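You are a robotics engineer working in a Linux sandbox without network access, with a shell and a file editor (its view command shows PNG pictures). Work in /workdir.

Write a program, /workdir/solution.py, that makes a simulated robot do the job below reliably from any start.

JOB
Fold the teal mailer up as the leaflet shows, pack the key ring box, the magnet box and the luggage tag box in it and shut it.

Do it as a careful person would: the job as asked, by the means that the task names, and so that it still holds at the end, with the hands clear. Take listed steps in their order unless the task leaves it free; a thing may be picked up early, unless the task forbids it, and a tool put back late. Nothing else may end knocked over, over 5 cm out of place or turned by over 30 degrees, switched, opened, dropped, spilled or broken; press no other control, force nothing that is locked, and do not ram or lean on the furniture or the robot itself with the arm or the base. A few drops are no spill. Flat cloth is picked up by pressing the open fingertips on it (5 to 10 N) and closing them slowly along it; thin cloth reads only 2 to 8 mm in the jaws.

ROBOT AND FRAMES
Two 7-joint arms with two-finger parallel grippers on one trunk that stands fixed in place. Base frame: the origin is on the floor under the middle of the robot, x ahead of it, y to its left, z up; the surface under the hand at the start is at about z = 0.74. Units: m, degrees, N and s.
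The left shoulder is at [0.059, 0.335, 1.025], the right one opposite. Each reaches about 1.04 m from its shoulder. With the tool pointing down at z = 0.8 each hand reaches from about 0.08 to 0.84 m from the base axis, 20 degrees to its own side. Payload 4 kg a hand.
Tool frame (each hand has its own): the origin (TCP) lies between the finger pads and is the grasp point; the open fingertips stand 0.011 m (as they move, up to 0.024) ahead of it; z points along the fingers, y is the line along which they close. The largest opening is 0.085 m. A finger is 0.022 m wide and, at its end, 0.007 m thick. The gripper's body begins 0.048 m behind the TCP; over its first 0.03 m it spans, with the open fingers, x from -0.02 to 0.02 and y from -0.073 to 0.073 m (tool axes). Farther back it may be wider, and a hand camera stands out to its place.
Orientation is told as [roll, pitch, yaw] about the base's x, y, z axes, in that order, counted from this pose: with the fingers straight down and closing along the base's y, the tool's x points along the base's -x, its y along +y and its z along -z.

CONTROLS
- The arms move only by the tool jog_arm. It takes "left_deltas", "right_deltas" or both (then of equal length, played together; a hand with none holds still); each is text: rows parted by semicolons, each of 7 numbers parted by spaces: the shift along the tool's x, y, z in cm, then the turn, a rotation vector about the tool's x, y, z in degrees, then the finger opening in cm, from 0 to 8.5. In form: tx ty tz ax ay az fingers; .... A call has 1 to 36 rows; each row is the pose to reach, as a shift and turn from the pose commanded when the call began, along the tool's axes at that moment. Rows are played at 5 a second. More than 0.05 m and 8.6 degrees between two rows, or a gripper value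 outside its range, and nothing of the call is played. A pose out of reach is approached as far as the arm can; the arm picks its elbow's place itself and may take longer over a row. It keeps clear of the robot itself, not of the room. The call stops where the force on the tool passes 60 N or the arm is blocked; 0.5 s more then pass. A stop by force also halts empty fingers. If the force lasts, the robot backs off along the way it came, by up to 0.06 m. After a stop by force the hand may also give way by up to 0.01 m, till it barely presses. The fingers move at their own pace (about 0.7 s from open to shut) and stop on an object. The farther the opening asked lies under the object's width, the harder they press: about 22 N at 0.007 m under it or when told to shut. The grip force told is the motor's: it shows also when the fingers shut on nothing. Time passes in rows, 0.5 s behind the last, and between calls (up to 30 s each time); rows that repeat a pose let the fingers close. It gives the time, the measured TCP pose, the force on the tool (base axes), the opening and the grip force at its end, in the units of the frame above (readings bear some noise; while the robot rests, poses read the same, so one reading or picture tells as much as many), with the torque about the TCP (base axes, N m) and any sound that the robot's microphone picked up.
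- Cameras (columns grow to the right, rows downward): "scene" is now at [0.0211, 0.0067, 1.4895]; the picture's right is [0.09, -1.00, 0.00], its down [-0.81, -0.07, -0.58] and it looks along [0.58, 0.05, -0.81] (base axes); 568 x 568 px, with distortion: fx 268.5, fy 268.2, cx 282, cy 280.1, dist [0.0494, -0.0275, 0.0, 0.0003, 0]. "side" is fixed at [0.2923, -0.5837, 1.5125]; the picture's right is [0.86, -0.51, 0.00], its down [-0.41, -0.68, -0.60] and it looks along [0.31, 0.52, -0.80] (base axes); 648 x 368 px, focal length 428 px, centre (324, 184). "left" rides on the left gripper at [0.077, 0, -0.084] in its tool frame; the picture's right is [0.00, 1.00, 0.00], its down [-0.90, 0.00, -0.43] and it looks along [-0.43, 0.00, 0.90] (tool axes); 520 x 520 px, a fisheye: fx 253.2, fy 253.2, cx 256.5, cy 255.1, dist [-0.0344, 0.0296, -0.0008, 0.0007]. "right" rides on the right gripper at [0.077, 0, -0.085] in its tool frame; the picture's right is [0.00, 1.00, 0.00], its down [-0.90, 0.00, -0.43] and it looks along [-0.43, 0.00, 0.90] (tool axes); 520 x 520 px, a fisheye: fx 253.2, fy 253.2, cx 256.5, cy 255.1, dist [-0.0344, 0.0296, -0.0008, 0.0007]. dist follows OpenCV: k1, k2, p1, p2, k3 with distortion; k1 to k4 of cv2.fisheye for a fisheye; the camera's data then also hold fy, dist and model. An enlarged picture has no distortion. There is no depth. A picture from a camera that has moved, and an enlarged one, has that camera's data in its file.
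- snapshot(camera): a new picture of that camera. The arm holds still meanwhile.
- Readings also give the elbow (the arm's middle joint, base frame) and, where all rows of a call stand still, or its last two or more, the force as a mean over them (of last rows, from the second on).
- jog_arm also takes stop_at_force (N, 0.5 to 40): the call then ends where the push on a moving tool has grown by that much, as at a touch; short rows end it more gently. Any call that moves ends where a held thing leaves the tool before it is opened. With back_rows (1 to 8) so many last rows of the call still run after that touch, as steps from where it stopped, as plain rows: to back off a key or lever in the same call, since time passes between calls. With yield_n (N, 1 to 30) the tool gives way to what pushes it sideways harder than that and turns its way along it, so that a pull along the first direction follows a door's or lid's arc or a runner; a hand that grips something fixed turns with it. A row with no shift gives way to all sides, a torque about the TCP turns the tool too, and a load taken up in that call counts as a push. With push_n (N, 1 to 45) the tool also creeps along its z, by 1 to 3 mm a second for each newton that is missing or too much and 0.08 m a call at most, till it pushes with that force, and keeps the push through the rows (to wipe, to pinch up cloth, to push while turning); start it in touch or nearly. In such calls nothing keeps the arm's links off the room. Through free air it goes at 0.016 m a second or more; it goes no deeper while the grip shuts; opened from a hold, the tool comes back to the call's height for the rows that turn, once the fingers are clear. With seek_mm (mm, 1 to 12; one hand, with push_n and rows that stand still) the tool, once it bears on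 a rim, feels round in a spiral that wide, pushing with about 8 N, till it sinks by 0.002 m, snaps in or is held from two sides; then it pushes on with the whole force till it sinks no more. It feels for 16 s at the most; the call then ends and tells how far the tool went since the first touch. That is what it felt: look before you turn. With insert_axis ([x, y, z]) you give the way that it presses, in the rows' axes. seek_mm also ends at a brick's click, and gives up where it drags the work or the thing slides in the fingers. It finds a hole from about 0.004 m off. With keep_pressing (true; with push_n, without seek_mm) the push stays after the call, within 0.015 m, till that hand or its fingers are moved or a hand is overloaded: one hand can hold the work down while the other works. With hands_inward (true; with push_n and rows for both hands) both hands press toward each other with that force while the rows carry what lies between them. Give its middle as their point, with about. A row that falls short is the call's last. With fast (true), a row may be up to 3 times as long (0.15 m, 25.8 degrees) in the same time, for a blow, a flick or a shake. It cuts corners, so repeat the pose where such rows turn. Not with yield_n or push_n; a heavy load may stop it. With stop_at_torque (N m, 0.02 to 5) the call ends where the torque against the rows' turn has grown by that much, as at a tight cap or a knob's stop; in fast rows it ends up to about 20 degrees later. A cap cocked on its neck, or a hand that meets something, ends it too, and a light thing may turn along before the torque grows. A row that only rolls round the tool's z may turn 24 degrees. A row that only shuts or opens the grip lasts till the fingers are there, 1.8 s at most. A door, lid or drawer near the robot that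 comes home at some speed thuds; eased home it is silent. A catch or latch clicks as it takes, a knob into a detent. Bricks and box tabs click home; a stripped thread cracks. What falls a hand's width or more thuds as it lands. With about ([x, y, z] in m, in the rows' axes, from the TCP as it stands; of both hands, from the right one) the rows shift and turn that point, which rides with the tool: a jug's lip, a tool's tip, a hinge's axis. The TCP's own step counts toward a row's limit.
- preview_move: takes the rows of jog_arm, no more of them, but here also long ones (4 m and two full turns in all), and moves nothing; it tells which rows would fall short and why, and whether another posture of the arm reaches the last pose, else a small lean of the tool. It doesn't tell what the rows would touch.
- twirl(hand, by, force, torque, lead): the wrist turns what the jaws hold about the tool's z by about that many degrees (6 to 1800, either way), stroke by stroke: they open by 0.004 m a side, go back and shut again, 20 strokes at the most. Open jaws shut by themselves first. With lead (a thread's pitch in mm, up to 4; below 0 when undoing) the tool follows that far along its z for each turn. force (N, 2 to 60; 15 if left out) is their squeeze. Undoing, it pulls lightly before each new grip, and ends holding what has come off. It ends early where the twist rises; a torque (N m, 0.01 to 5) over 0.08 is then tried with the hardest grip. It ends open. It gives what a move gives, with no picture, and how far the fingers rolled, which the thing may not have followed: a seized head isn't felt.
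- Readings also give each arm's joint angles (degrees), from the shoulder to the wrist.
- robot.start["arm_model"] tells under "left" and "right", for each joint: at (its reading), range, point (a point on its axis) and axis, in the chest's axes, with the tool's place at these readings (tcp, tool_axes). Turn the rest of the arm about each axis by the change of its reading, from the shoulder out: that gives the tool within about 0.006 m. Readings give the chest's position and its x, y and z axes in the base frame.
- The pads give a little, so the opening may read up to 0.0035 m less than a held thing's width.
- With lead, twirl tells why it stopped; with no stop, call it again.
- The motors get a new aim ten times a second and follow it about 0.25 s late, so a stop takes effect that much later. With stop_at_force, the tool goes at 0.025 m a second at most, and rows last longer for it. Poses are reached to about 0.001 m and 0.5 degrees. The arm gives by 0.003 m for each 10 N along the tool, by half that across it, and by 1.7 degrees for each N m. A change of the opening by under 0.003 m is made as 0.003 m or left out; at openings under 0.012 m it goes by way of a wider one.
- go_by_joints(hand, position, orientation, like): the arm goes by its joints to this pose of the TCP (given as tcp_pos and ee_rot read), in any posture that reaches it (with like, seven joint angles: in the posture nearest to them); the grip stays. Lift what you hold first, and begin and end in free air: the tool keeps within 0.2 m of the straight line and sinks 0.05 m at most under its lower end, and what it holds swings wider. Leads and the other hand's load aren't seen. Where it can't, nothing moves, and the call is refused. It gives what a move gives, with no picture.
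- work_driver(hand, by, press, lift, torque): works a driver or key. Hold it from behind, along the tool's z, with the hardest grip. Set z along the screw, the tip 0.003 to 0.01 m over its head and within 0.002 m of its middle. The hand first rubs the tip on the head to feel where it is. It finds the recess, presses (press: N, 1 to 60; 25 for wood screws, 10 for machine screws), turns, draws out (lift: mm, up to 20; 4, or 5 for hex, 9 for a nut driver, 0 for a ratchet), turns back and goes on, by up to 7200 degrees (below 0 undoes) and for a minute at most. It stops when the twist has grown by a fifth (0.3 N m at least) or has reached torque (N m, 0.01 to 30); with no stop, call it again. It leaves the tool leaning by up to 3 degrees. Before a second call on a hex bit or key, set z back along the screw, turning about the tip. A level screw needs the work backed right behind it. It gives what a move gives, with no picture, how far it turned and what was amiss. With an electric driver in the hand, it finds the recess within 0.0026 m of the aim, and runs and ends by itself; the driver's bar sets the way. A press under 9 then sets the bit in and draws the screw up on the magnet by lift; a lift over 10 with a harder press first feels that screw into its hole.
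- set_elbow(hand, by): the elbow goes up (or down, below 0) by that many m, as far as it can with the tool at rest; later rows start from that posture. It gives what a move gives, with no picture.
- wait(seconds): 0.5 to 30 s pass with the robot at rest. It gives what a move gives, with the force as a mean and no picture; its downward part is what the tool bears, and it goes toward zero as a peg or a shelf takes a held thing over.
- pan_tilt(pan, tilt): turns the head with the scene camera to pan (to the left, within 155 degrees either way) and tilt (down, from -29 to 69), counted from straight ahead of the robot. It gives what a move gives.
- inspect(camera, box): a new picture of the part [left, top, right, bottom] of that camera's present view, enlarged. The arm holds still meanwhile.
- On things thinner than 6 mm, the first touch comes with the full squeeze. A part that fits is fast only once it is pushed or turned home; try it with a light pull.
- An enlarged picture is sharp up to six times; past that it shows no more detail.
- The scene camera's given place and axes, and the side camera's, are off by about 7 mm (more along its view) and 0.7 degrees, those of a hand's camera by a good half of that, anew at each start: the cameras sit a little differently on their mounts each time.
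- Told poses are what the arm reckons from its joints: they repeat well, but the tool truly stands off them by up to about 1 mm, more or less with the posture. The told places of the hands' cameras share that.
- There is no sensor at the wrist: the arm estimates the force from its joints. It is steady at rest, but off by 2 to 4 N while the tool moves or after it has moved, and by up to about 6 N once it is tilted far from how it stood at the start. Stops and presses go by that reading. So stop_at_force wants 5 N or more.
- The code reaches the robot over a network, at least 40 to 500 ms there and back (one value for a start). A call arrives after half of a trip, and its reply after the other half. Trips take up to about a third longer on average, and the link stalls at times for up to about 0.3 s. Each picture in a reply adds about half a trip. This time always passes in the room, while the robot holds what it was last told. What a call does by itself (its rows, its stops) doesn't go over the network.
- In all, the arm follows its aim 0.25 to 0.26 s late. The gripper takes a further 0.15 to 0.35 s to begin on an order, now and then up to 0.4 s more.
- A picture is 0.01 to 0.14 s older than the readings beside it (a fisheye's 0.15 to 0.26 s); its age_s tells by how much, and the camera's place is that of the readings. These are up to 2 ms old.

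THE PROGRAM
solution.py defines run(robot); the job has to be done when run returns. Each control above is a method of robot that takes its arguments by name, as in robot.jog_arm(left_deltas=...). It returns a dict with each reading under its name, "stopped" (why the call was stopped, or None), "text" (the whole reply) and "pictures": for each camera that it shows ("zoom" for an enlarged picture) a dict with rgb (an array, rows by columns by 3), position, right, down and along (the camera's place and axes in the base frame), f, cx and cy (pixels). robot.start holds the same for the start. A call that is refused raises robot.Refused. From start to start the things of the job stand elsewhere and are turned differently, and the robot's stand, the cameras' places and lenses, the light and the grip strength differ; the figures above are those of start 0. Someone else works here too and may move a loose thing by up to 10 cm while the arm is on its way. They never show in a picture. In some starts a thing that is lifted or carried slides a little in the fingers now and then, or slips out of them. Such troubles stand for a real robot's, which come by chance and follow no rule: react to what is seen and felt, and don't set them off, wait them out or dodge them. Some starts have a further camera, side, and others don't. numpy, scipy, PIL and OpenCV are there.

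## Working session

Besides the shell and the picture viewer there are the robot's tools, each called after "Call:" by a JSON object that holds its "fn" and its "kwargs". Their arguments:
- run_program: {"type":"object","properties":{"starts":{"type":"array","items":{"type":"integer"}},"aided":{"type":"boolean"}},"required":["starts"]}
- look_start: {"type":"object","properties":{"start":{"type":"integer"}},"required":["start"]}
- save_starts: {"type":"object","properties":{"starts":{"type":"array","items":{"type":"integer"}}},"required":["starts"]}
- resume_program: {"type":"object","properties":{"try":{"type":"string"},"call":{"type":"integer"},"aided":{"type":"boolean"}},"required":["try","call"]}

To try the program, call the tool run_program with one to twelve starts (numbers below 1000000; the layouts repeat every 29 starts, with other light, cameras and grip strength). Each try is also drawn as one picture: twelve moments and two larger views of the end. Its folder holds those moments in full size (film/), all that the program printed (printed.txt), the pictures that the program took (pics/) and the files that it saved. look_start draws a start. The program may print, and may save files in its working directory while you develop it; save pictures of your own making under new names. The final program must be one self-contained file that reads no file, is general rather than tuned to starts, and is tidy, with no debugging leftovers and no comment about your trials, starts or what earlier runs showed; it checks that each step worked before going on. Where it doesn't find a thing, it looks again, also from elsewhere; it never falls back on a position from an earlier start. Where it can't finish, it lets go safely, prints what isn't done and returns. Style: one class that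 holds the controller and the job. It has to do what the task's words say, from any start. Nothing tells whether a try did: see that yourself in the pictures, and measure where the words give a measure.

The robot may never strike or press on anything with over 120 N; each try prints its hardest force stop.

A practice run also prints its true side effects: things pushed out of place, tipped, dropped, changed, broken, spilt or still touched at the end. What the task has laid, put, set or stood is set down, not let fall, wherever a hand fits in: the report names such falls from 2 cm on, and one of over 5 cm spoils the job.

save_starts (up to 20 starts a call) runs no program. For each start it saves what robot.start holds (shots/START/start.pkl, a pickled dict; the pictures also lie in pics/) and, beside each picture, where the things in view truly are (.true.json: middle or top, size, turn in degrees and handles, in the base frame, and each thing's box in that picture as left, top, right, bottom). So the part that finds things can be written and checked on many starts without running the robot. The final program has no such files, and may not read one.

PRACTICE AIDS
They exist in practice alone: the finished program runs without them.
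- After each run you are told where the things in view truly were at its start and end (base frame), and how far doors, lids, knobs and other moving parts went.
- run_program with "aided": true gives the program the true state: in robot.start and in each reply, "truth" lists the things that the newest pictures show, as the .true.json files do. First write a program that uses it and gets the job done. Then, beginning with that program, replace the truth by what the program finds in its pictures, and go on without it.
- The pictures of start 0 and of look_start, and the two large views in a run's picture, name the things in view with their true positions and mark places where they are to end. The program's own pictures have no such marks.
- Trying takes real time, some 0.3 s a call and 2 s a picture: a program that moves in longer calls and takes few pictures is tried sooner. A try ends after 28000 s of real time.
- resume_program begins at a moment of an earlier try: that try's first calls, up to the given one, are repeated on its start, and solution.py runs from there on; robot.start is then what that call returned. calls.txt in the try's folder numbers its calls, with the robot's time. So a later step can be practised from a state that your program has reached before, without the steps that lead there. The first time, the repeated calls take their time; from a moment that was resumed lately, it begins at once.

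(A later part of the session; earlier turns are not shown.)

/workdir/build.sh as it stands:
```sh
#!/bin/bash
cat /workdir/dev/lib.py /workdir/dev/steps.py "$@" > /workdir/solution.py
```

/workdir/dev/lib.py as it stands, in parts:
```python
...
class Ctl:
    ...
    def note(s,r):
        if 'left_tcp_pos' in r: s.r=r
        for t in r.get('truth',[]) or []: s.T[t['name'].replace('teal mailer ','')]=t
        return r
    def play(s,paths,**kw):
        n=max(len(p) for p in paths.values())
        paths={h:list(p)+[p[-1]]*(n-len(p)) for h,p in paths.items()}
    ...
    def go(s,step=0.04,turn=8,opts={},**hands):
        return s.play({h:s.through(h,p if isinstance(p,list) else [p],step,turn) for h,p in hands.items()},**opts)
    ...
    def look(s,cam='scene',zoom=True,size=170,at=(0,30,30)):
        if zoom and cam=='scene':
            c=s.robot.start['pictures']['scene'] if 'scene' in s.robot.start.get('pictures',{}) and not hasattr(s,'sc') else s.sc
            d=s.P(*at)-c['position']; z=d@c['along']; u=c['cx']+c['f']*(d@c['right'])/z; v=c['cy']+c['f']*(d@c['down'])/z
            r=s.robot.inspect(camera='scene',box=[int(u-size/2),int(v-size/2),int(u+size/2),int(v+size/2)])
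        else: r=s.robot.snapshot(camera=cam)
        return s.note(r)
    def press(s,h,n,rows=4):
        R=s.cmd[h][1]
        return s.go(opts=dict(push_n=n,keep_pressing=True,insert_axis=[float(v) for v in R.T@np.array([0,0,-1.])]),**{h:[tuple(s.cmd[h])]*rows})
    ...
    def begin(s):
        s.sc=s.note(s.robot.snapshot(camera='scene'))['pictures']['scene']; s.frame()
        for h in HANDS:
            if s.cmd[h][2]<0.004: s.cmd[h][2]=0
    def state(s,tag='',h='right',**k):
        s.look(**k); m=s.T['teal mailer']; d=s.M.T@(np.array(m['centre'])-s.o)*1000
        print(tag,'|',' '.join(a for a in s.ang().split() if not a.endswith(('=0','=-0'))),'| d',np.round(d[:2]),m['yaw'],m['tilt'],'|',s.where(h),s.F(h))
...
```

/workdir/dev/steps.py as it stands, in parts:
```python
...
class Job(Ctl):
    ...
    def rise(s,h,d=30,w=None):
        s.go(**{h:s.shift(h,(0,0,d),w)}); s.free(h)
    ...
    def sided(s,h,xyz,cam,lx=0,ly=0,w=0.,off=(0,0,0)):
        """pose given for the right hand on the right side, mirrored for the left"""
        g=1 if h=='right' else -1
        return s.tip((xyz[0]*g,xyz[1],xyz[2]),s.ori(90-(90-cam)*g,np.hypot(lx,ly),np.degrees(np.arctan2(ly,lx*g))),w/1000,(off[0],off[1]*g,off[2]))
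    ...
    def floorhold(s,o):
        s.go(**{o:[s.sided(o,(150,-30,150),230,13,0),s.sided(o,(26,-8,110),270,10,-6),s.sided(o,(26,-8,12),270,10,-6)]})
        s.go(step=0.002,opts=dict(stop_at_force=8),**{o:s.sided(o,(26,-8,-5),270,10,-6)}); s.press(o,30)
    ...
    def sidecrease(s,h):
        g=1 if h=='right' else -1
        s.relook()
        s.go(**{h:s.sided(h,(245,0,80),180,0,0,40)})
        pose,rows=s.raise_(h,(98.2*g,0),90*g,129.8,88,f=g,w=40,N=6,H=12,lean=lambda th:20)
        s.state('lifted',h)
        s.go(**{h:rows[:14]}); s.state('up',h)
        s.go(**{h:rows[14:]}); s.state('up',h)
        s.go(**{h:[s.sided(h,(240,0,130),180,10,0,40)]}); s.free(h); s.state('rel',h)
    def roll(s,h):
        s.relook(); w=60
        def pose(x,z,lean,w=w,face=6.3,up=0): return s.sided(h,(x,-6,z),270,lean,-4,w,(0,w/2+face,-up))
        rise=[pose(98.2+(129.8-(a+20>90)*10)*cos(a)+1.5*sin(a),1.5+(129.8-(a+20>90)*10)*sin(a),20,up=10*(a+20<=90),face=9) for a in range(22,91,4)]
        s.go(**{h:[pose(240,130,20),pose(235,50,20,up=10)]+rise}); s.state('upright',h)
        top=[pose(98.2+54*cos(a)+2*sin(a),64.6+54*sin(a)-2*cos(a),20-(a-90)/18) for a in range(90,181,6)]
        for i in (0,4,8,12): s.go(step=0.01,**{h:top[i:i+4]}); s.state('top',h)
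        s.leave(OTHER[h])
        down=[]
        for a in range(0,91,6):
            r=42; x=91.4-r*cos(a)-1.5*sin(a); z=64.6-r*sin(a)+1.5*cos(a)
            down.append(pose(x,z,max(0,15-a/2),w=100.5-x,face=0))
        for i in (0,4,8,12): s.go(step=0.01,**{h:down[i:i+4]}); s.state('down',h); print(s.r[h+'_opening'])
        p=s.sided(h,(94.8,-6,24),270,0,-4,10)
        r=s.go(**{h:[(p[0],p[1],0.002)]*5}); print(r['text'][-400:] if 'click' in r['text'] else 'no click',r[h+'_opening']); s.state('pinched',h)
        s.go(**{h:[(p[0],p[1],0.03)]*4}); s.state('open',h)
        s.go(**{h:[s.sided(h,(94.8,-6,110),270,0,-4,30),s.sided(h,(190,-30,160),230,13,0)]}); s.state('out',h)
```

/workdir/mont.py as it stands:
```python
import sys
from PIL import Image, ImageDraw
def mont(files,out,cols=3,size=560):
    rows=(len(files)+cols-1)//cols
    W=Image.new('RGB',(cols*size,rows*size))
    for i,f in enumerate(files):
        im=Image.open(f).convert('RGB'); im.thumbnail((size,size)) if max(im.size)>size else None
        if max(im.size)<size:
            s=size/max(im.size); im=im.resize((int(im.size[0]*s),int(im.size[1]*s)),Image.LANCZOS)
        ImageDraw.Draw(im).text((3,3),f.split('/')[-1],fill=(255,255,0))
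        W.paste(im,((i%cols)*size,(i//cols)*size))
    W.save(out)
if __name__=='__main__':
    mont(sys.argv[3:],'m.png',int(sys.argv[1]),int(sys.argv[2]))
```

Call:
{"fn": "resume_program", "kwargs": {"try": "027_start8", "call": 126, "aided": true}}

```text
start 8: the program ran to its end; ended at 365 s after 62 calls; force stops 0; side effects: none; picture: runs/028_start8/film.png
truly, at the start (base frame, m): teal mailer middle [0.459, 0.048, 0.741], turned -89.0 degrees; key ring box middle [0.623, 0.255, 0.748], turned -148.0 degrees; teal mailer inside top [0.463, 0.048, 0.743], turned -89.0 degrees; magnet box middle [0.521, -0.246, 0.748], turned -138.0 degrees; luggage tag box middle [0.626, 0.408, 0.748], turned 128.0 degrees; teal mailer right back ear middle [0.543, -0.068, 0.741], turned to 0.0 degrees (shut 90.0, open 0.0); teal mailer right wall top middle [0.462, -0.117, 0.741], turned to -0.0 degrees (shut 90.0, open 0.0); teal mailer right outer wall middle [0.461, -0.082, 0.741], turned to -0.0 degrees (shut 90.0, open 0.0); teal mailer right inner wall middle [0.463, -0.151, 0.741], turned to -0.0 degrees (shut 90.0, open 0.0); teal mailer right lid wing middle [0.625, -0.059, 0.741], turned to 0.0 degrees (shut 90.0, open 0.0); teal mailer back wall middle [0.542, 0.049, 0.741], turned to -0.0 degrees (shut 90.0, open 0.0); teal mailer right front ear middle [0.38, -0.071, 0.741], turned to -0.0 degrees (shut 90.0, open 0.0); teal mailer lid middle [0.623, 0.051, 0.741], turned to -0.0 degrees (shut 90.0, open 0.0); teal mailer front wall middle [0.376, 0.046, 0.741], turned to 0.0 degrees (shut 90.0, open 0.0); teal mailer left inner wall middle [0.455, 0.247, 0.741], turned to -0.0 degrees (shut 90.0, open 0.0); teal mailer tuck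 flap middle [0.701, 0.052, 0.741], turned to -0.0 degrees (shut 90.0, open 0.0)
truly, at the end (base frame, m): teal mailer middle [0.48, 0.003, 0.741], turned -91.0 degrees; key ring box middle [0.623, 0.255, 0.748], turned -148.0 degrees; teal mailer inside top [0.484, 0.003, 0.743], turned -91.0 degrees; magnet box middle [0.449, -0.52, 0.748], turned 180.0 degrees; luggage tag box middle [0.626, 0.408, 0.748], turned 128.0 degrees; teal mailer right lid wing middle [0.542, -0.108, 0.854], turned to -1.0 degrees (shut 90.0, open 0.0); teal mailer left lid wing middle [0.546, 0.112, 0.854], turned to -0.5 degrees (shut 90.0, open 0.0); teal mailer left wall top middle [0.481, 0.099, 0.805], turned to 76.4 degrees (shut 90.0, open 0.0); teal mailer right inner wall middle [0.476, -0.195, 0.742], turned to -0.0 degrees (shut 90.0, open 0.0); teal mailer right front ear middle [0.445, -0.087, 0.774], turned to 99.9 degrees (shut 90.0, open 0.0); teal mailer right wall top middle [0.476, -0.162, 0.742], turned to 0.0 degrees (shut 90.0, open 0.0); teal mailer left front ear middle [0.449, 0.099, 0.774], turned to 89.4 degrees (shut 90.0, open 0.0); teal mailer left outer wall middle [0.481, 0.102, 0.773], turned to 89.6 degrees (shut 90.0, open 0.0); teal mailer right back ear middle [0.51, -0.09, 0.774], turned to 95.5 degrees (shut 90.0, open 0.0); teal mailer right outer wall middle [0.477, -0.127, 0.742], turned to 0.5 degrees (shut 90.0, open 0.0); teal mailer left inner wall middle [0.481, 0.095, 0.775], turned to 102.7 degrees (shut 90.0, open 0.0)
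truly, parts that move: teal mailer right back ear turns from 90 (shut) to 0 (open) degrees: 0 at the start, -25.1 to 161.6 on the way, 95.5 at the end; teal mailer right wall top turns from 90 (shut) to 0 (open) degrees: -0 at the start, -0 to -0 on the way, 0 at the end; teal mailer right outer wall turns from 90 (shut) to 0 (open) degrees: -0 at the start, -0 to 0.5 on the way, 0.5 at the end; teal mailer right inner wall turns from 90 (shut) to 0 (open) degrees: -0 at the start, -0 to -0 on the way, -0 at the end; teal mailer right lid wing turns from 90 (shut) to 0 (open) degrees: 0 at the start, -1 to 0.3 on the way, -1 at the end; teal mailer back wall turns from 90 (shut) to 0 (open) degrees: -0 at the start, -0 to 91.5 on the way, 83.2 at the end; teal mailer right front ear turns from 90 (shut) to 0 (open) degrees: -0 at the start, -24.9 to 171.8 on the way, 99.9 at the end; teal mailer lid turns from 90 (shut) to 0 (open) degrees: -0 at the start, -0 to 0.7 on the way, 0.4 at the end
1.8] [ 0.7 -0.4  0.9]
rel | bw=81 fw=84 lbe=88 lfe=90 l=1 rbe=96 rfe=100 rlw=-1 tf=1 | d [-1.  1.] -91.0 0 | [-170.6    0.7   41.3] [ 0.1 -0.9 -0.8]
dy 0.3
lifted | bw=81 fw=84 lbe=88 lfe=90 liw=5 low=1 lwt=5 l=1 rbe=96 rfe=100 rlw=-1 tf=1 | d [0. 0.] -91.0 0 | [-240.     0.3    7. ] [-1.7  8.1  1.1]
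up | bw=81 fw=84 lbe=88 lfe=90 liw=10 low=32 lwt=11 l=1 rbe=96 rfe=100 rlw=-1 tf=1 | d [0. 0.] -91.0 0 | [-199.6    0.1   69.8] [-1.3 -0.6 -2.5]
up | bw=81 fw=84 lbe=88 lfe=90 liw=6 low=84 lwt=7 l=1 rbe=96 rfe=100 rlw=-1 tf=1 | d [0. 0.] -91.0 0 | [-109.1   -0.6  117.2] [ 0.7 -1.5  1.3]
rel | bw=81 fw=84 lbe=88 lfe=90 liw=1 low=84 lwt=7 l=1 rbe=96 rfe=100 rlw=-1 tf=1 | d [0. 0.] -91.0 0 | [-236.4    0.   129.8] [-0.4 -2.7 -0.4]
upright | bw=81 fw=84 lbe=88 lfe=90 liw=4 low=86 lwt=5 l=1 rbe=96 rfe=100 rlw=-1 tf=1 | d [0. 0.] -91.0 0 | [-136.    -5.6  107.7] [-0.4  0.1 -1.5]
top | bw=81 fw=84 lbe=90 lfe=90 liw=8 low=90 lwt=9 l=1 rbe=96 rfe=100 rlw=-1 tf=1 | d [0. 0.] -91.0 0 | [-117.8   -5.6  104.8] [-0.9 -0.3  0.1]
top | bw=81 fw=84 lbe=92 lfe=93 liw=13 low=91 lwt=27 l=1 rbe=96 rfe=100 rlw=-1 tf=1 | d [0. 0.] -91.0 0 | [-97.8  -5.5  95.1] [-1.6  1.2  0.6]
top | bw=81 fw=84 lbe=93 lfe=94 liw=13 low=91 lwt=52 l=1 rbe=96 rfe=100 rlw=-1 tf=1 | d [0. 0.] -91.0 0 | [-84.3  -5.7  78.6] [-0.5  0.1  1.6]
top | bw=81 fw=84 lbe=91 lfe=91 liw=21 low=90 lwt=73 l=1 rbe=96 rfe=100 rlw=-1 tf=1 | d [0. 0.] -91.0 0 | [-79.1  -5.8  56.8] [-1.2  0.5  1.3]
down | bw=82 fw=84 lbe=90 lfe=90 liw=26 low=90 lwt=81 l=1 rbe=96 rfe=100 rlw=-1 tf=1 | d [1. 0.] -91.0 0 | [-75.6  -5.4  51. ] [-0.1 -1.3  1.4]
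0.0513
down | bw=83 fw=84 lbe=90 lfe=90 liw=45 low=90 lwt=85 rbe=96 rfe=100 rlw=-1 tf=1 | d [0. 0.] -91.0 0 | [-79.3  -5.7  37.8] [-0.6 -0.6  0.7]
0.0415
down | bw=83 fw=84 lbe=90 lfe=90 liw=66 low=90 lwt=88 rbe=96 rfe=100 rlw=-1 tf=1 | d [-1. -0.] -91.0 0 | [-86.5  -6.1  26.7] [ 0.8 -1.4  1.2]
0.0275
down | bw=83 fw=84 lbe=90 lfe=90 liw=110 low=90 lwt=70 rbe=96 rfe=100 rlw=-1 tf=1 | d [0. 0.] -91.0 0 | [-94.8  -6.   25.3] [-0.9 -0.2  6.7]
0.0092
no click 0.0092
pinched | bw=83 fw=84 lbe=89 lfe=89 liw=104 low=90 lwt=76 rbe=96 rfe=100 rlw=-1 tf=1 | d [-0.  1.] -91.0 0 | [-95.   -5.9  23.7] [-1.5  0.  -0.5]
open | bw=83 fw=84 lbe=89 lfe=89 liw=103 low=90 lwt=76 rbe=96 rfe=100 rlw=-1 tf=1 | d [-0.  1.] -91.0 0 | [-95.   -5.9  24.5] [-1.7 -0.3 -0.6]
out | bw=83 fw=84 lbe=89 lfe=89 liw=103 low=90 lwt=76 rbe=96 rfe=100 rlw=-1 tf=1 | d [-0.  1.] -91.0 0 | [-189.7  -28.8  159.5] [-0.7 -1.7 -2.1]
```

```bash
cd /workdir; python3 - <<'E'
s=open('dev/lib.py').read()
s=s.replace("""        if 'left_tcp_pos' in r: s.r=r
""","""        if 'left_tcp_pos' in r: s.r=r
        for l in r.get('text','').split('\\n'):
            if 'sound' in l or 'click' in l or 'thud' in l: print('SOUND',l[:200],[k for k in r if 'sound' in k or 'hear' in k])
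""")
open('dev/lib.py','w').write(s)
s=open('dev/steps.py').read()
s=s.replace("for i in (0,4,8,12): s.go(step=0.01,**{h:top[i:i+4]}); s.state('top',h)","s.go(step=0.01,**{h:top}); s.state('top',h)")
s=s.replace("for i in (0,4,8,12): s.go(step=0.01,**{h:down[i:i+4]}); s.state('down',h); print(s.r[h+'_opening'])","for i in (0,8): s.go(step=0.01,**{h:down[i:i+8]}); s.state('down',h); print(s.r[h+'_opening'])")
s=s.replace("""        s.go(**{h:rows[:14]}); s.state('up',h)
        s.go(**{h:rows[14:]}); s.state('up',h)""","""        s.go(**{h:rows}); s.state('up',h)""").replace("        s.state('lifted',h)\n","")
open('dev/steps.py','w').write(s)
E
cat > dev/e12.py <<'E'
def run(robot):
    c=Job(robot); c.begin()
    c.floorhold('left'); c.sidecrease('right'); c.roll('right')
    c.note(robot.wait(seconds=10)); c.state('end')
    c.go(right=c.sided('right',(40,-20,130),270,0,-10,30)); c.note(robot.snapshot(camera='right'))
    c.go(right=c.sided('right',(230,-40,130),230,10,0,30)); c.look(size=110)
E
./build.sh dev/e12.py; tail -1 runs/028_start8/calls.txt
```

```text
188 365.2 s inspect
```

Call:
{"fn": "resume_program", "kwargs": {"try": "028_start8", "call": 188, "aided": true}}

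```text
start 8: the program ran to its end; ended at 433 s after 38 calls; force stops 0; side effects: none; picture: runs/029_start8/film.png
truly, at the start (base frame, m): teal mailer middle [0.459, 0.048, 0.741], turned -89.0 degrees; key ring box middle [0.623, 0.255, 0.748], turned -148.0 degrees; teal mailer inside top [0.463, 0.048, 0.743], turned -89.0 degrees; magnet box middle [0.521, -0.246, 0.748], turned -138.0 degrees; luggage tag box middle [0.626, 0.408, 0.748], turned 128.0 degrees; teal mailer right back ear middle [0.543, -0.068, 0.741], turned to 0.0 degrees (shut 90.0, open 0.0); teal mailer right wall top middle [0.462, -0.117, 0.741], turned to -0.0 degrees (shut 90.0, open 0.0); teal mailer right outer wall middle [0.461, -0.082, 0.741], turned to -0.0 degrees (shut 90.0, open 0.0); teal mailer right inner wall middle [0.463, -0.151, 0.741], turned to -0.0 degrees (shut 90.0, open 0.0); teal mailer right lid wing middle [0.625, -0.059, 0.741], turned to 0.0 degrees (shut 90.0, open 0.0); teal mailer back wall middle [0.542, 0.049, 0.741], turned to -0.0 degrees (shut 90.0, open 0.0); teal mailer right front ear middle [0.38, -0.071, 0.741], turned to -0.0 degrees (shut 90.0, open 0.0); teal mailer lid middle [0.623, 0.051, 0.741], turned to -0.0 degrees (shut 90.0, open 0.0); teal mailer front wall middle [0.376, 0.046, 0.741], turned to 0.0 degrees (shut 90.0, open 0.0); teal mailer left inner wall middle [0.455, 0.247, 0.741], turned to -0.0 degrees (shut 90.0, open 0.0); teal mailer tuck flap middle [0.701, 0.052, 0.741], turned to -0.0 degrees (shut 90.0, open 0.0)
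truly, at the end (base frame, m): teal mailer middle [0.48, 0.003, 0.741], turned -91.0 degrees; key ring box middle [0.623, 0.255, 0.748], turned -148.0 degrees; teal mailer inside top [0.484, 0.003, 0.743], turned -91.0 degrees; magnet box middle [0.449, -0.52, 0.748], turned 180.0 degrees; luggage tag box middle [0.626, 0.408, 0.748], turned 128.0 degrees; teal mailer left lid wing middle [0.546, 0.112, 0.854], turned to -0.5 degrees (shut 90.0, open 0.0); teal mailer left wall top middle [0.481, 0.099, 0.805], turned to 77.3 degrees (shut 90.0, open 0.0); teal mailer right lid wing middle [0.542, -0.108, 0.854], turned to -1.0 degrees (shut 90.0, open 0.0); teal mailer left front ear middle [0.449, 0.099, 0.774], turned to 89.4 degrees (shut 90.0, open 0.0); teal mailer left outer wall middle [0.481, 0.102, 0.773], turned to 89.6 degrees (shut 90.0, open 0.0); teal mailer right wall top middle [0.478, -0.092, 0.806], turned to 69.6 degrees (shut 90.0, open 0.0); teal mailer left inner wall middle [0.481, 0.095, 0.775], turned to 101.9 degrees (shut 90.0, open 0.0); teal mailer left back ear middle [0.514, 0.098, 0.774], turned to 89.4 degrees (shut 90.0, open 0.0); teal mailer right front ear middle [0.446, -0.091, 0.774], turned to 89.5 degrees (shut 90.0, open 0.0); teal mailer right outer wall middle [0.478, -0.095, 0.773], turned to 89.8 degrees (shut 90.0, open 0.0); teal mailer right inner wall middle [0.478, -0.088, 0.776], turned to 109.2 degrees (shut 90.0, open 0.0)
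truly, parts that move: teal mailer right back ear turns from 90 (shut) to 0 (open) degrees: 0 at the start, 0 to 97.9 on the way, 89.5 at the end; teal mailer right wall top turns from 90 (shut) to 0 (open) degrees: -0 at the start, -0 to 88.9 on the way, 69.6 at the end; teal mailer right outer wall turns from 90 (shut) to 0 (open) degrees: -0 at the start, -0 to 91.1 on the way, 89.8 at the end; teal mailer right inner wall turns from 90 (shut) to 0 (open) degrees: -0 at the start, -0 to 110.4 on the way, 109.2 at the end; teal mailer right lid wing turns from 90 (shut) to 0 (open) degrees: 0 at the start, -1 to 0 on the way, -1 at the end; teal mailer back wall turns from 90 (shut) to 0 (open) degrees: -0 at the start, -0 to 83.4 on the way, 83.4 at the end; teal mailer right front ear turns from 90 (shut) to 0 (open) degrees: -0 at the start, -0 to 100.1 on the way, 89.5 at the end; teal mailer lid turns from 90 (shut) to 0 (open) degrees: -0 at the start, -0 to 0.6 on the way, 0.4 at the end
dy -0.4
up | bw=83 fw=84 lbe=89 lfe=89 liw=102 low=90 lwt=77 rbe=96 rfe=100 riw=6 rlw=-1 row=84 rwt=7 | d [0. 0.] -91.0 0 | [109.6  -1.3 117.7] [ 0.6 -0.5  0.1]
rel | bw=83 fw=84 lbe=89 lfe=89 liw=102 low=90 lwt=77 rbe=96 rfe=100 riw=1 rlw=-1 row=84 rwt=7 | d [0. 0.] -91.0 0 | [235.5  -0.8 130.9] [0.6 0.4 0.2]
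upright | bw=83 fw=84 lbe=89 lfe=89 liw=102 low=90 lwt=77 rbe=96 rfe=100 riw=4 rlw=-1 row=86 rwt=5 | d [0. 0.] -91.0 0 | [136.7  -4.7 107.2] [ 0.2 -1.4  0.1]
top | bw=83 fw=84 lbe=89 lfe=89 liw=102 low=90 lwt=77 rbe=98 rfe=100 riw=12 rlw=-1 row=91 rwt=80 | d [0. 0.] -91.0 0 | [79.4 -5.2 56.7] [-0.1 -0.8  1.2]
down | bw=83 fw=84 lbe=89 lfe=89 liw=102 low=90 lwt=77 rbe=96 rfe=97 riw=42 rlw=-1 row=91 rwt=89 | d [0. 0.] -91.0 0 | [79.6 -4.6 37.5] [-0.9 -1.4  1.2]
0.0405
down | bw=83 fw=84 lbe=89 lfe=89 liw=102 low=90 lwt=77 rbe=90 rfe=90 riw=99 rlw=-1 row=90 rwt=73 | d [ 3. -1.] -91.0 0 | [95.2 -5.2 23.1] [ 0.2 -0.2  0.3]
0.0153
no click 0.0092
pinched | bw=83 fw=84 lbe=89 lfe=89 liw=102 low=90 lwt=77 rbe=90 rfe=90 riw=110 rlw=-1 row=90 rwt=70 | d [-1. -0.] -91.0 0 | [94.5 -5.3 23.1] [ 0.6  0.5 -1.3]
open | bw=83 fw=84 lbe=89 lfe=89 liw=102 low=90 lwt=77 rbe=90 rfe=90 riw=109 rlw=-1 row=90 rwt=70 | d [0. 0.] -91.0 0 | [94.5 -5.4 23.8] [ 0.8  0.6 -2.4]
out | bw=83 fw=84 lbe=89 lfe=89 liw=102 low=90 lwt=77 rbe=90 rfe=90 riw=109 rlw=-1 row=90 rwt=70 | d [0. 0.] -91.0 0 | [188.7 -29.8 160.1] [-0.2 -1.4 -0.9]
end | bw=83 fw=84 lbe=89 lfe=89 liw=102 low=90 lwt=77 rbe=90 rfe=90 riw=109 rlw=-1 row=90 rwt=70 | d [0. 0.] -91.0 0 | [188.7 -29.6 159.7] [ 0.  -1.3 -1.1]
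```

```bash
cd /workdir; python3 mont.py 2 800 $(ls runs/029_start8/pics/*right.png | tail -1) $(ls runs/029_start8/pics/*zoom.png | tail -1); cat runs/029_start8/printed.txt | grep -c SOUND
```

```text
0
```

View /workdir/m.png

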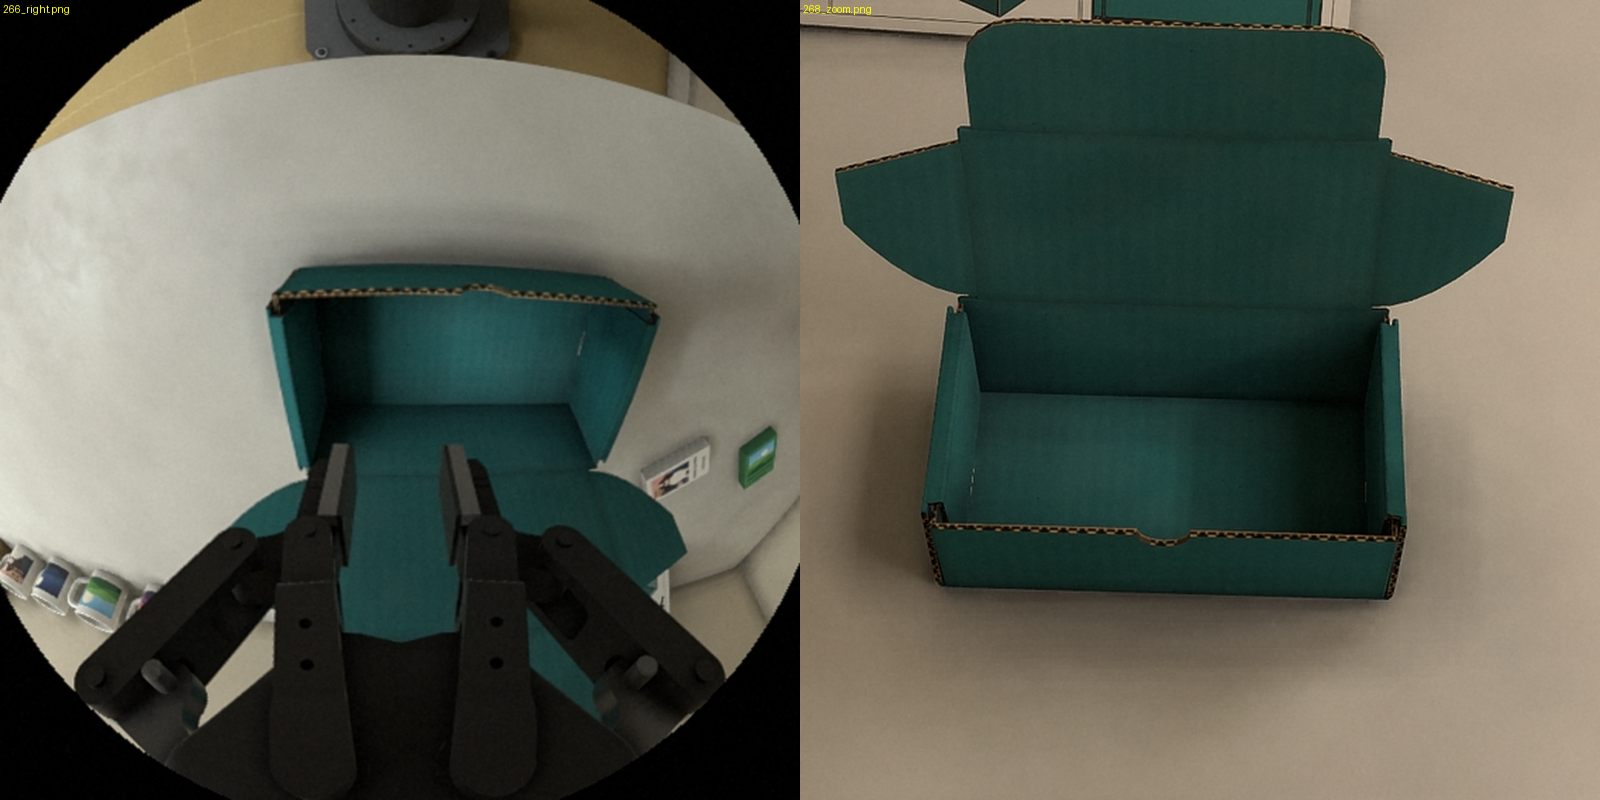

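```bash
cd /workdir; python3 - <<'E'
s=open('dev/lib.py').read()
s=s.replace("if 'sound' in l or 'click' in l or 'thud' in l: print('SOUND',l[:200],[k for k in r if 'sound' in k or 'hear' in k])","if l and not l.startswith(('left_','right_','t:','chest','head','left joints','right joints','stopped')) and 'left_tcp_pos' in r and not r.get('pictures'): print('TEXT',l[:200],[k for k in r if not k.startswith(('left','right'))])")
open('dev/lib.py','w').write(s)
E
cat > dev/e13.py <<'E'
def run(robot):
    c=Job(robot); c.begin()
    for h in ('right','left'):
        P=lambda z:c.sided(h,(95,-6,z),270,0,-4,0)
        c.go(**{h:[P(110),P(74)]}); c.go(step=0.002,opts=dict(stop_at_force=6),**{h:P(55)}); c.state('touch',h)
        for n in (12,25,40):
            c.press(h,n,rows=8); c.state('press %d'%n,h)
        c.rise(h,50); c.go(**{h:c.sided(h,(230,-40,130),230,10,0,30)}); c.state('off',h,size=110)
E
./build.sh dev/e13.py; tail -1 runs/029_start8/calls.txt
```

```text
226 433.4 s inspect
```

Call:
{"fn": "resume_program", "kwargs": {"try": "029_start8", "call": 226, "aided": true}}

```text
start 8: the program ran to its end; ended at 462 s after 25 calls; force stops 0; side effects: none; picture: runs/030_start8/film.png
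truly, at the start (base frame, m): teal mailer middle [0.459, 0.048, 0.741], turned -89.0 degrees; key ring box middle [0.623, 0.255, 0.748], turned -148.0 degrees; teal mailer inside top [0.463, 0.048, 0.743], turned -89.0 degrees; magnet box middle [0.521, -0.246, 0.748], turned -138.0 degrees; luggage tag box middle [0.626, 0.408, 0.748], turned 128.0 degrees; teal mailer right back ear middle [0.543, -0.068, 0.741], turned to 0.0 degrees (shut 90.0, open 0.0); teal mailer right wall top middle [0.462, -0.117, 0.741], turned to -0.0 degrees (shut 90.0, open 0.0); teal mailer right outer wall middle [0.461, -0.082, 0.741], turned to -0.0 degrees (shut 90.0, open 0.0); teal mailer right inner wall middle [0.463, -0.151, 0.741], turned to -0.0 degrees (shut 90.0, open 0.0); teal mailer right lid wing middle [0.625, -0.059, 0.741], turned to 0.0 degrees (shut 90.0, open 0.0); teal mailer back wall middle [0.542, 0.049, 0.741], turned to -0.0 degrees (shut 90.0, open 0.0); teal mailer right front ear middle [0.38, -0.071, 0.741], turned to -0.0 degrees (shut 90.0, open 0.0); teal mailer lid middle [0.623, 0.051, 0.741], turned to -0.0 degrees (shut 90.0, open 0.0); teal mailer front wall middle [0.376, 0.046, 0.741], turned to 0.0 degrees (shut 90.0, open 0.0); teal mailer left inner wall middle [0.455, 0.247, 0.741], turned to -0.0 degrees (shut 90.0, open 0.0); teal mailer tuck flap middle [0.701, 0.052, 0.741], turned to -0.0 degrees (shut 90.0, open 0.0)
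truly, at the end (base frame, m): teal mailer middle [0.48, 0.004, 0.741], turned -91.0 degrees; key ring box middle [0.623, 0.255, 0.748], turned -148.0 degrees; teal mailer inside top [0.484, 0.004, 0.743], turned -91.0 degrees; magnet box middle [0.449, -0.52, 0.748], turned 180.0 degrees; luggage tag box middle [0.626, 0.408, 0.748], turned 128.0 degrees; teal mailer left lid wing middle [0.536, 0.113, 0.854], turned to -0.5 degrees (shut 90.0, open 0.0); teal mailer right lid wing middle [0.533, -0.107, 0.854], turned to -1.0 degrees (shut 90.0, open 0.0); teal mailer right wall top middle [0.478, -0.091, 0.806], turned to 69.7 degrees (shut 90.0, open 0.0); teal mailer left wall top middle [0.481, 0.099, 0.804], turned to 94.3 degrees (shut 90.0, open 0.0); teal mailer left front ear middle [0.451, 0.099, 0.772], turned to 89.4 degrees (shut 90.0, open 0.0); teal mailer right front ear middle [0.448, -0.091, 0.772], turned to 89.5 degrees (shut 90.0, open 0.0); teal mailer left outer wall middle [0.481, 0.102, 0.773], turned to 89.6 degrees (shut 90.0, open 0.0); teal mailer right outer wall middle [0.478, -0.095, 0.773], turned to 89.8 degrees (shut 90.0, open 0.0); teal mailer right inner wall middle [0.478, -0.087, 0.776], turned to 107.7 degrees (shut 90.0, open 0.0); teal mailer left inner wall middle [0.481, 0.095, 0.773], turned to 85.1 degrees (shut 90.0, open 0.0); teal mailer left back ear middle [0.511, 0.098, 0.772], turned to 89.4 degrees (shut 90.0, open 0.0)
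truly, parts that move: teal mailer right back ear turns from 90 (shut) to 0 (open) degrees: 0 at the start, 0 to 97.9 on the way, 89.5 at the end; teal mailer right wall top turns from 90 (shut) to 0 (open) degrees: -0 at the start, -0 to 88.9 on the way, 69.7 at the end; teal mailer right outer wall turns from 90 (shut) to 0 (open) degrees: -0 at the start, -0 to 91.1 on the way, 89.8 at the end; teal mailer right inner wall turns from 90 (shut) to 0 (open) degrees: -0 at the start, -0 to 110.4 on the way, 107.7 at the end; teal mailer right lid wing turns from 90 (shut) to 0 (open) degrees: 0 at the start, -1 to 0 on the way, -1 at the end; teal mailer back wall turns from 90 (shut) to 0 (open) degrees: -0 at the start, -0 to 88.1 on the way, 88.1 at the end; teal mailer right front ear turns from 90 (shut) to 0 (open) degrees: -0 at the start, -0 to 100.1 on the way, 89.5 at the end; teal mailer lid turns from 90 (shut) to 0 (open) degrees: -0 at the start, -0 to 0.4 on the way, 0.4 at the end
touch | bw=83 fw=84 lbe=89 lfe=89 liw=102 low=90 lwt=77 rbe=90 rfe=90 riw=109 rlw=-1 row=90 rwt=70 | d [0. 0.] -91.0 0 | [94.7 -6.5 68.4] [-0.6 -0.1  0.1]
press 12 | bw=83 fw=84 lbe=89 lfe=89 liw=102 low=90 lwt=77 rbe=90 rfe=90 riw=109 rlw=-1 row=90 rwt=70 | d [0. 0.] -91.0 0 | [94.1 -7.  67.8] [-3.1 -1.7 12.6]
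press 25 | bw=83 fw=84 lbe=89 lfe=89 liw=102 low=90 lwt=77 rbe=91 rfe=91 riw=109 rlw=-1 row=90 rwt=70 | d [0. 0.] -91.0 0 | [93.7 -6.9 67.6] [-6.7 -4.2 26.3]
press 40 | bw=83 fw=84 lbe=89 lfe=89 liw=102 low=90 lwt=77 rbe=91 rfe=91 riw=108 rlw=-1 row=90 rwt=70 | d [0. 0.] -91.0 0 | [93.4 -6.5 67.6] [-9.2 -6.9 40.3]
off | bw=83 fw=84 lbe=89 lfe=89 liw=102 low=90 lwt=77 rbe=90 rfe=90 riw=109 rlw=-1 row=90 rwt=70 tf=1 | d [0. 0.] -91.0 0 | [229.5 -40.1 130.6] [ 0.2 -0.1 -0.2]
TEXT heard: click ['stopped', 'text', 't', 'chest position', 'chest axes', 'head pan, tilt', 'heard', 'stopped in row 7 (left hand)', 'truth', 'pictures']
touch | bw=87 fw=88 lbe=89 lfe=89 liw=98 low=90 lwt=81 rbe=90 rfe=90 riw=109 rlw=-1 row=90 rwt=70 tf=1 | d [0. 0.] -91.0 0 | [-94.8  -6.   67.1] [-0.1  0.   0.6]
press 12 | bw=88 fw=88 lbe=90 lfe=90 liw=93 low=90 lwt=87 rbe=90 rfe=90 riw=109 rlw=-1 row=90 rwt=70 tf=1 | d [0. 0.] -91.0 0 | [-94.   -6.1  66.1] [-2.   0.7 12. ]
press 25 | bw=88 fw=88 lbe=90 lfe=90 liw=85 low=90 lwt=94 rbe=90 rfe=90 riw=109 rlw=-1 row=90 rwt=70 tf=1 | d [0. 0.] -91.0 0 | [-93.9  -5.9  65.2] [-4.2  2.3 25.8]
press 40 | bw=88 fw=88 lbe=90 lfe=90 liw=85 low=90 lwt=94 rbe=90 rfe=90 riw=109 rlw=-1 row=90 rwt=70 tf=1 | d [0. 0.] -91.0 0 | [-93.8  -5.8  65.1] [-6.6  4.9 39.5]
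off | bw=88 fw=88 lbe=89 lfe=89 liw=85 low=90 lwt=94 rbe=90 rfe=90 riw=108 rlw=-1 row=90 rwt=70 tf=1 | d [-1. -0.] -91.0 0 | [-229.5  -40.2  130.6] [-0.3 -0.5 -0.3]
```

```bash
cd /workdir && ls && ls dev && cat dev/lib.py
```

```text
build.sh
dev
last.sh
m.png
m1.png
mont.py
pics
runs
shots
solution.py
start0
cam.py
e1.py
e10.py
e11.py
e12.py
e13.py
e2.py
e3.py
e4.py
e5.py
e6.py
e7.py
e8.py
e9.py
ear.py
geo.py
lib.py
steps.py
import numpy as np, cv2, time
np.set_printoptions(suppress=True,linewidth=200)
from scipy.spatial.transform import Rotation as Rot
R0=np.diag([-1.,1.,-1.])
def rv(axis,deg): 
    a=np.asarray(axis,float); return Rot.from_rotvec(a/np.linalg.norm(a)*np.radians(deg)).as_matrix()
def Rx(d): return rv([1,0,0],d)
def Ry(d): return rv([0,1,0],d)
def Rz(d): return rv([0,0,1],d)
def from_rpy(e): return Rot.from_euler('xyz',e,degrees=True).as_matrix()@R0
def to_rpy(R): return Rot.from_matrix(R@R0.T).as_euler('xyz',degrees=True)
def tiplen(w): return 0.011+np.sqrt(0.0575**2-(w/2-0.0057)**2)-0.044
HANDS=('left','right')
class Ctl:
    def __init__(s,robot):
        s.robot=robot; s.r=robot.start; s.cmd={}; s.T={}; s.unsure={h:False for h in HANDS}
        for h in HANDS: s.sync(h); s.cmd[h][2]=min(0.085,s.r[h+'_opening'])
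        s.note(s.r)
    def meas(s,h): return np.array(s.r[h+'_tcp_pos'],float),from_rpy(s.r[h+'_ee_rot'])
    def sync(s,h):
        p,R=s.meas(h); s.cmd[h]=[p,R,s.cmd[h][2] if h in s.cmd else 0.085]
    def note(s,r):
        if 'left_tcp_pos' in r: s.r=r
        for l in r.get('text','').split('\n'):
            if l and not l.startswith(('left_','right_','t:','chest','head','left joints','right joints','stopped')) and 'left_tcp_pos' in r and not r.get('pictures'): print('TEXT',l[:200],[k for k in r if not k.startswith(('left','right'))])
        for t in r.get('truth',[]) or []: s.T[t['name'].replace('teal mailer ','')]=t
        return r
    def play(s,paths,**kw):
        n=max(len(p) for p in paths.values())
        paths={h:list(p)+[p[-1]]*(n-len(p)) for h,p in paths.items()}
        for i in range(0,n,36):
            args={}
            for h,path in paths.items():
                p0,Ra,_=s.cmd[h]; rows=[]
                for p,R,w in path[i:i+36]:
                    d=Ra.T@(p-p0)*100; a=np.degrees(Rot.from_matrix(Ra.T@R).as_rotvec())
                    rows.append(' '.join('%.3f'%v for v in [*d,*a,np.clip(w*100,0,8.5)]))
                args[h+'_deltas']=';'.join(rows)
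            r=s.note(s.robot.jog_arm(**args,**kw))
            for h,path in paths.items(): s.cmd[h]=list(path[i:i+36][-1])
            if r['stopped'] and 'held thing' in r['stopped'] and not getattr(s,'carrying',False):
                k=i+int(r['stopped'].split('row ')[1].split()[0].strip(':,'))-1
                for h in paths: s.sync(h)
                lead={h:s.line(s.cmd[h],p[min(k,n-1)]) for h,p in paths.items()}; m=max(map(len,lead.values()))
                return s.play({h:lead[h]+lead[h][-1:]*(m-len(lead[h]))+p[k+1:] for h,p in paths.items()},**kw)
            if r['stopped'] or 'push_n' in kw:
                if r['stopped'] and 'by as much' not in r['stopped']: print('stopped:',r['stopped'][:150])
                for h in paths: s.sync(h); s.unsure[h]=not r['stopped']
                return r
            for h in paths:
                p,R=s.meas(h); e=np.linalg.norm(p-s.cmd[h][0])*1000; a=np.degrees(np.linalg.norm(Rot.from_matrix(R.T@s.cmd[h][1]).as_rotvec()))
                if e>5+0.8*np.linalg.norm(s.F(h))+20*s.unsure[h] or a>5:
                    print('SHORT',h,round(e),round(a),s.q(h),s.F(h),r['text'][-200:]); raise RuntimeError('short')
        return r
    def line(s,a,b,step=0.04,turn=8):
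        rvv=Rot.from_matrix(a[1].T@b[1]).as_rotvec()
        n=max(1,int(np.ceil(np.linalg.norm(b[0]-a[0])/step-1e-6)),int(np.ceil(np.degrees(np.linalg.norm(rvv))/turn-1e-6)))
        return [(a[0]+(b[0]-a[0])*k/n,a[1]@Rot.from_rotvec(rvv*k/n).as_matrix(),b[2]) for k in range(1,n+1)]
    def through(s,h,poses,step=0.04,turn=8):
        out=[]; a=s.cmd[h]
        for b in poses: out+=s.line(a,b,step,turn); a=b
        return out
    def go(s,step=0.04,turn=8,opts={},**hands):
        return s.play({h:s.through(h,p if isinstance(p,list) else [p],step,turn) for h,p in hands.items()},**opts)
    def frame(s):
        m=s.T['teal mailer']; s.o=np.array([m['centre'][0],m['centre'][1],0.74]); 
        y=np.radians(m['yaw']); ys=[]
        s.M=Rz(np.degrees(y))
    def P(s,x,y,z): return s.o+s.M@np.array([x,y,z])/1000
    def ang(s):
        return ' '.join('%s=%.0f'%(''.join(w[0] for w in k.split()),t['now']) for k,t in sorted(s.T.items()) if 'now' in t)
    def F(s,h): return np.round(s.r[h+'_wrist_force'],1)
    def ori(s,yaw=0,lean=0,toward=0):
        """camera side points to mailer direction yaw (deg, 0=+X); hand leans by lean toward direction 'toward'"""
        x=np.array([np.cos(np.radians(yaw)),np.sin(np.radians(yaw)),0]); z=np.array([0,0,-1.])
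        R=np.stack([x,np.cross(z,x),z],1)
        t=np.radians(toward)
        return s.M@rv([-np.sin(t),np.cos(t),0],lean)@R
    def tip(s,xyz,R,w=0.,off=(0,0,0)):
        """pose that puts the tool point off (mm, from the middle of the tips) at xyz"""
        return (s.P(*xyz)-R@(np.array([0,0,tiplen(w)])+np.array(off)/1000),R,w)
    def where(s,h,off=(0,0,0)):
        p,R=s.meas(h); w=s.r[h+'_opening']
        return np.round(s.M.T@(p+R@(np.array([0,0,tiplen(w)])+np.array(off)/1000)-s.o)*1000,1)
    def shift(s,h,d,w=None):
        p,R,w0=s.cmd[h]; return (p+s.M@np.array(d)/1000,R,w0 if w is None else w)
    def look(s,cam='scene',zoom=True,size=170,at=(0,30,30)):
        if zoom and cam=='scene':
            c=s.robot.start['pictures']['scene'] if 'scene' in s.robot.start.get('pictures',{}) and not hasattr(s,'sc') else s.sc
            d=s.P(*at)-c['position']; z=d@c['along']; u=c['cx']+c['f']*(d@c['right'])/z; v=c['cy']+c['f']*(d@c['down'])/z
            r=s.robot.inspect(camera='scene',box=[int(u-size/2),int(v-size/2),int(u+size/2),int(v+size/2)])
        else: r=s.robot.snapshot(camera=cam)
        return s.note(r)
    def press(s,h,n,rows=4):
        R=s.cmd[h][1]
        return s.go(opts=dict(push_n=n,keep_pressing=True,insert_axis=[float(v) for v in R.T@np.array([0,0,-1.])]),**{h:[tuple(s.cmd[h])]*rows})
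    def hold(s,h,xy,R,n=20,w=0.):
        s.go(**{h:s.tip((*xy,12),R,w)})
        s.go(step=0.002,opts=dict(stop_at_force=8),**{h:s.tip((*xy,-5),R,w)})
        return s.press(h,n)
    def jump(s,h,pose,like):
        r=s.note(s.robot.go_by_joints(hand=h,position=[float(v) for v in pose[0]],orientation=[float(v) for v in to_rpy(pose[1])],like=like))
        s.cmd[h]=[pose[0],pose[1],s.cmd[h][2]]; s.sync(h); return r
    def ready(s):
        for h,sg in (('left',1),('right',-1)):
            s.jump(h,(np.array([0.45,0.3*sg,1.0]),Rz(180)@R0),[-25,25,-35,90,15,70,-10])
    def q(s,h): return np.round(s.r[h+'_joint angles']).astype(int)
    def axis(s,h,d): return [float(v) for v in s.cmd[h][1].T@s.M@np.array(d,float)]
    def begin(s):
        s.sc=s.note(s.robot.snapshot(camera='scene'))['pictures']['scene']; s.frame()
        for h in HANDS:
            if s.cmd[h][2]<0.004: s.cmd[h][2]=0
    def state(s,tag='',h='right',**k):
        s.look(**k); m=s.T['teal mailer']; d=s.M.T@(np.array(m['centre'])-s.o)*1000
        print(tag,'|',' '.join(a for a in s.ang().split() if not a.endswith(('=0','=-0'))),'| d',np.round(d[:2]),m['yaw'],m['tilt'],'|',s.where(h),s.F(h))
def mori(yaw=0,lean=0,toward=0):
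    x=np.array([np.cos(np.radians(yaw)),np.sin(np.radians(yaw)),0]); z=np.array([0,0,-1.]); t=np.radians(toward)
    return rv([-np.sin(t),np.cos(t),0],lean)@np.stack([x,np.cross(z,x),z],1)
```

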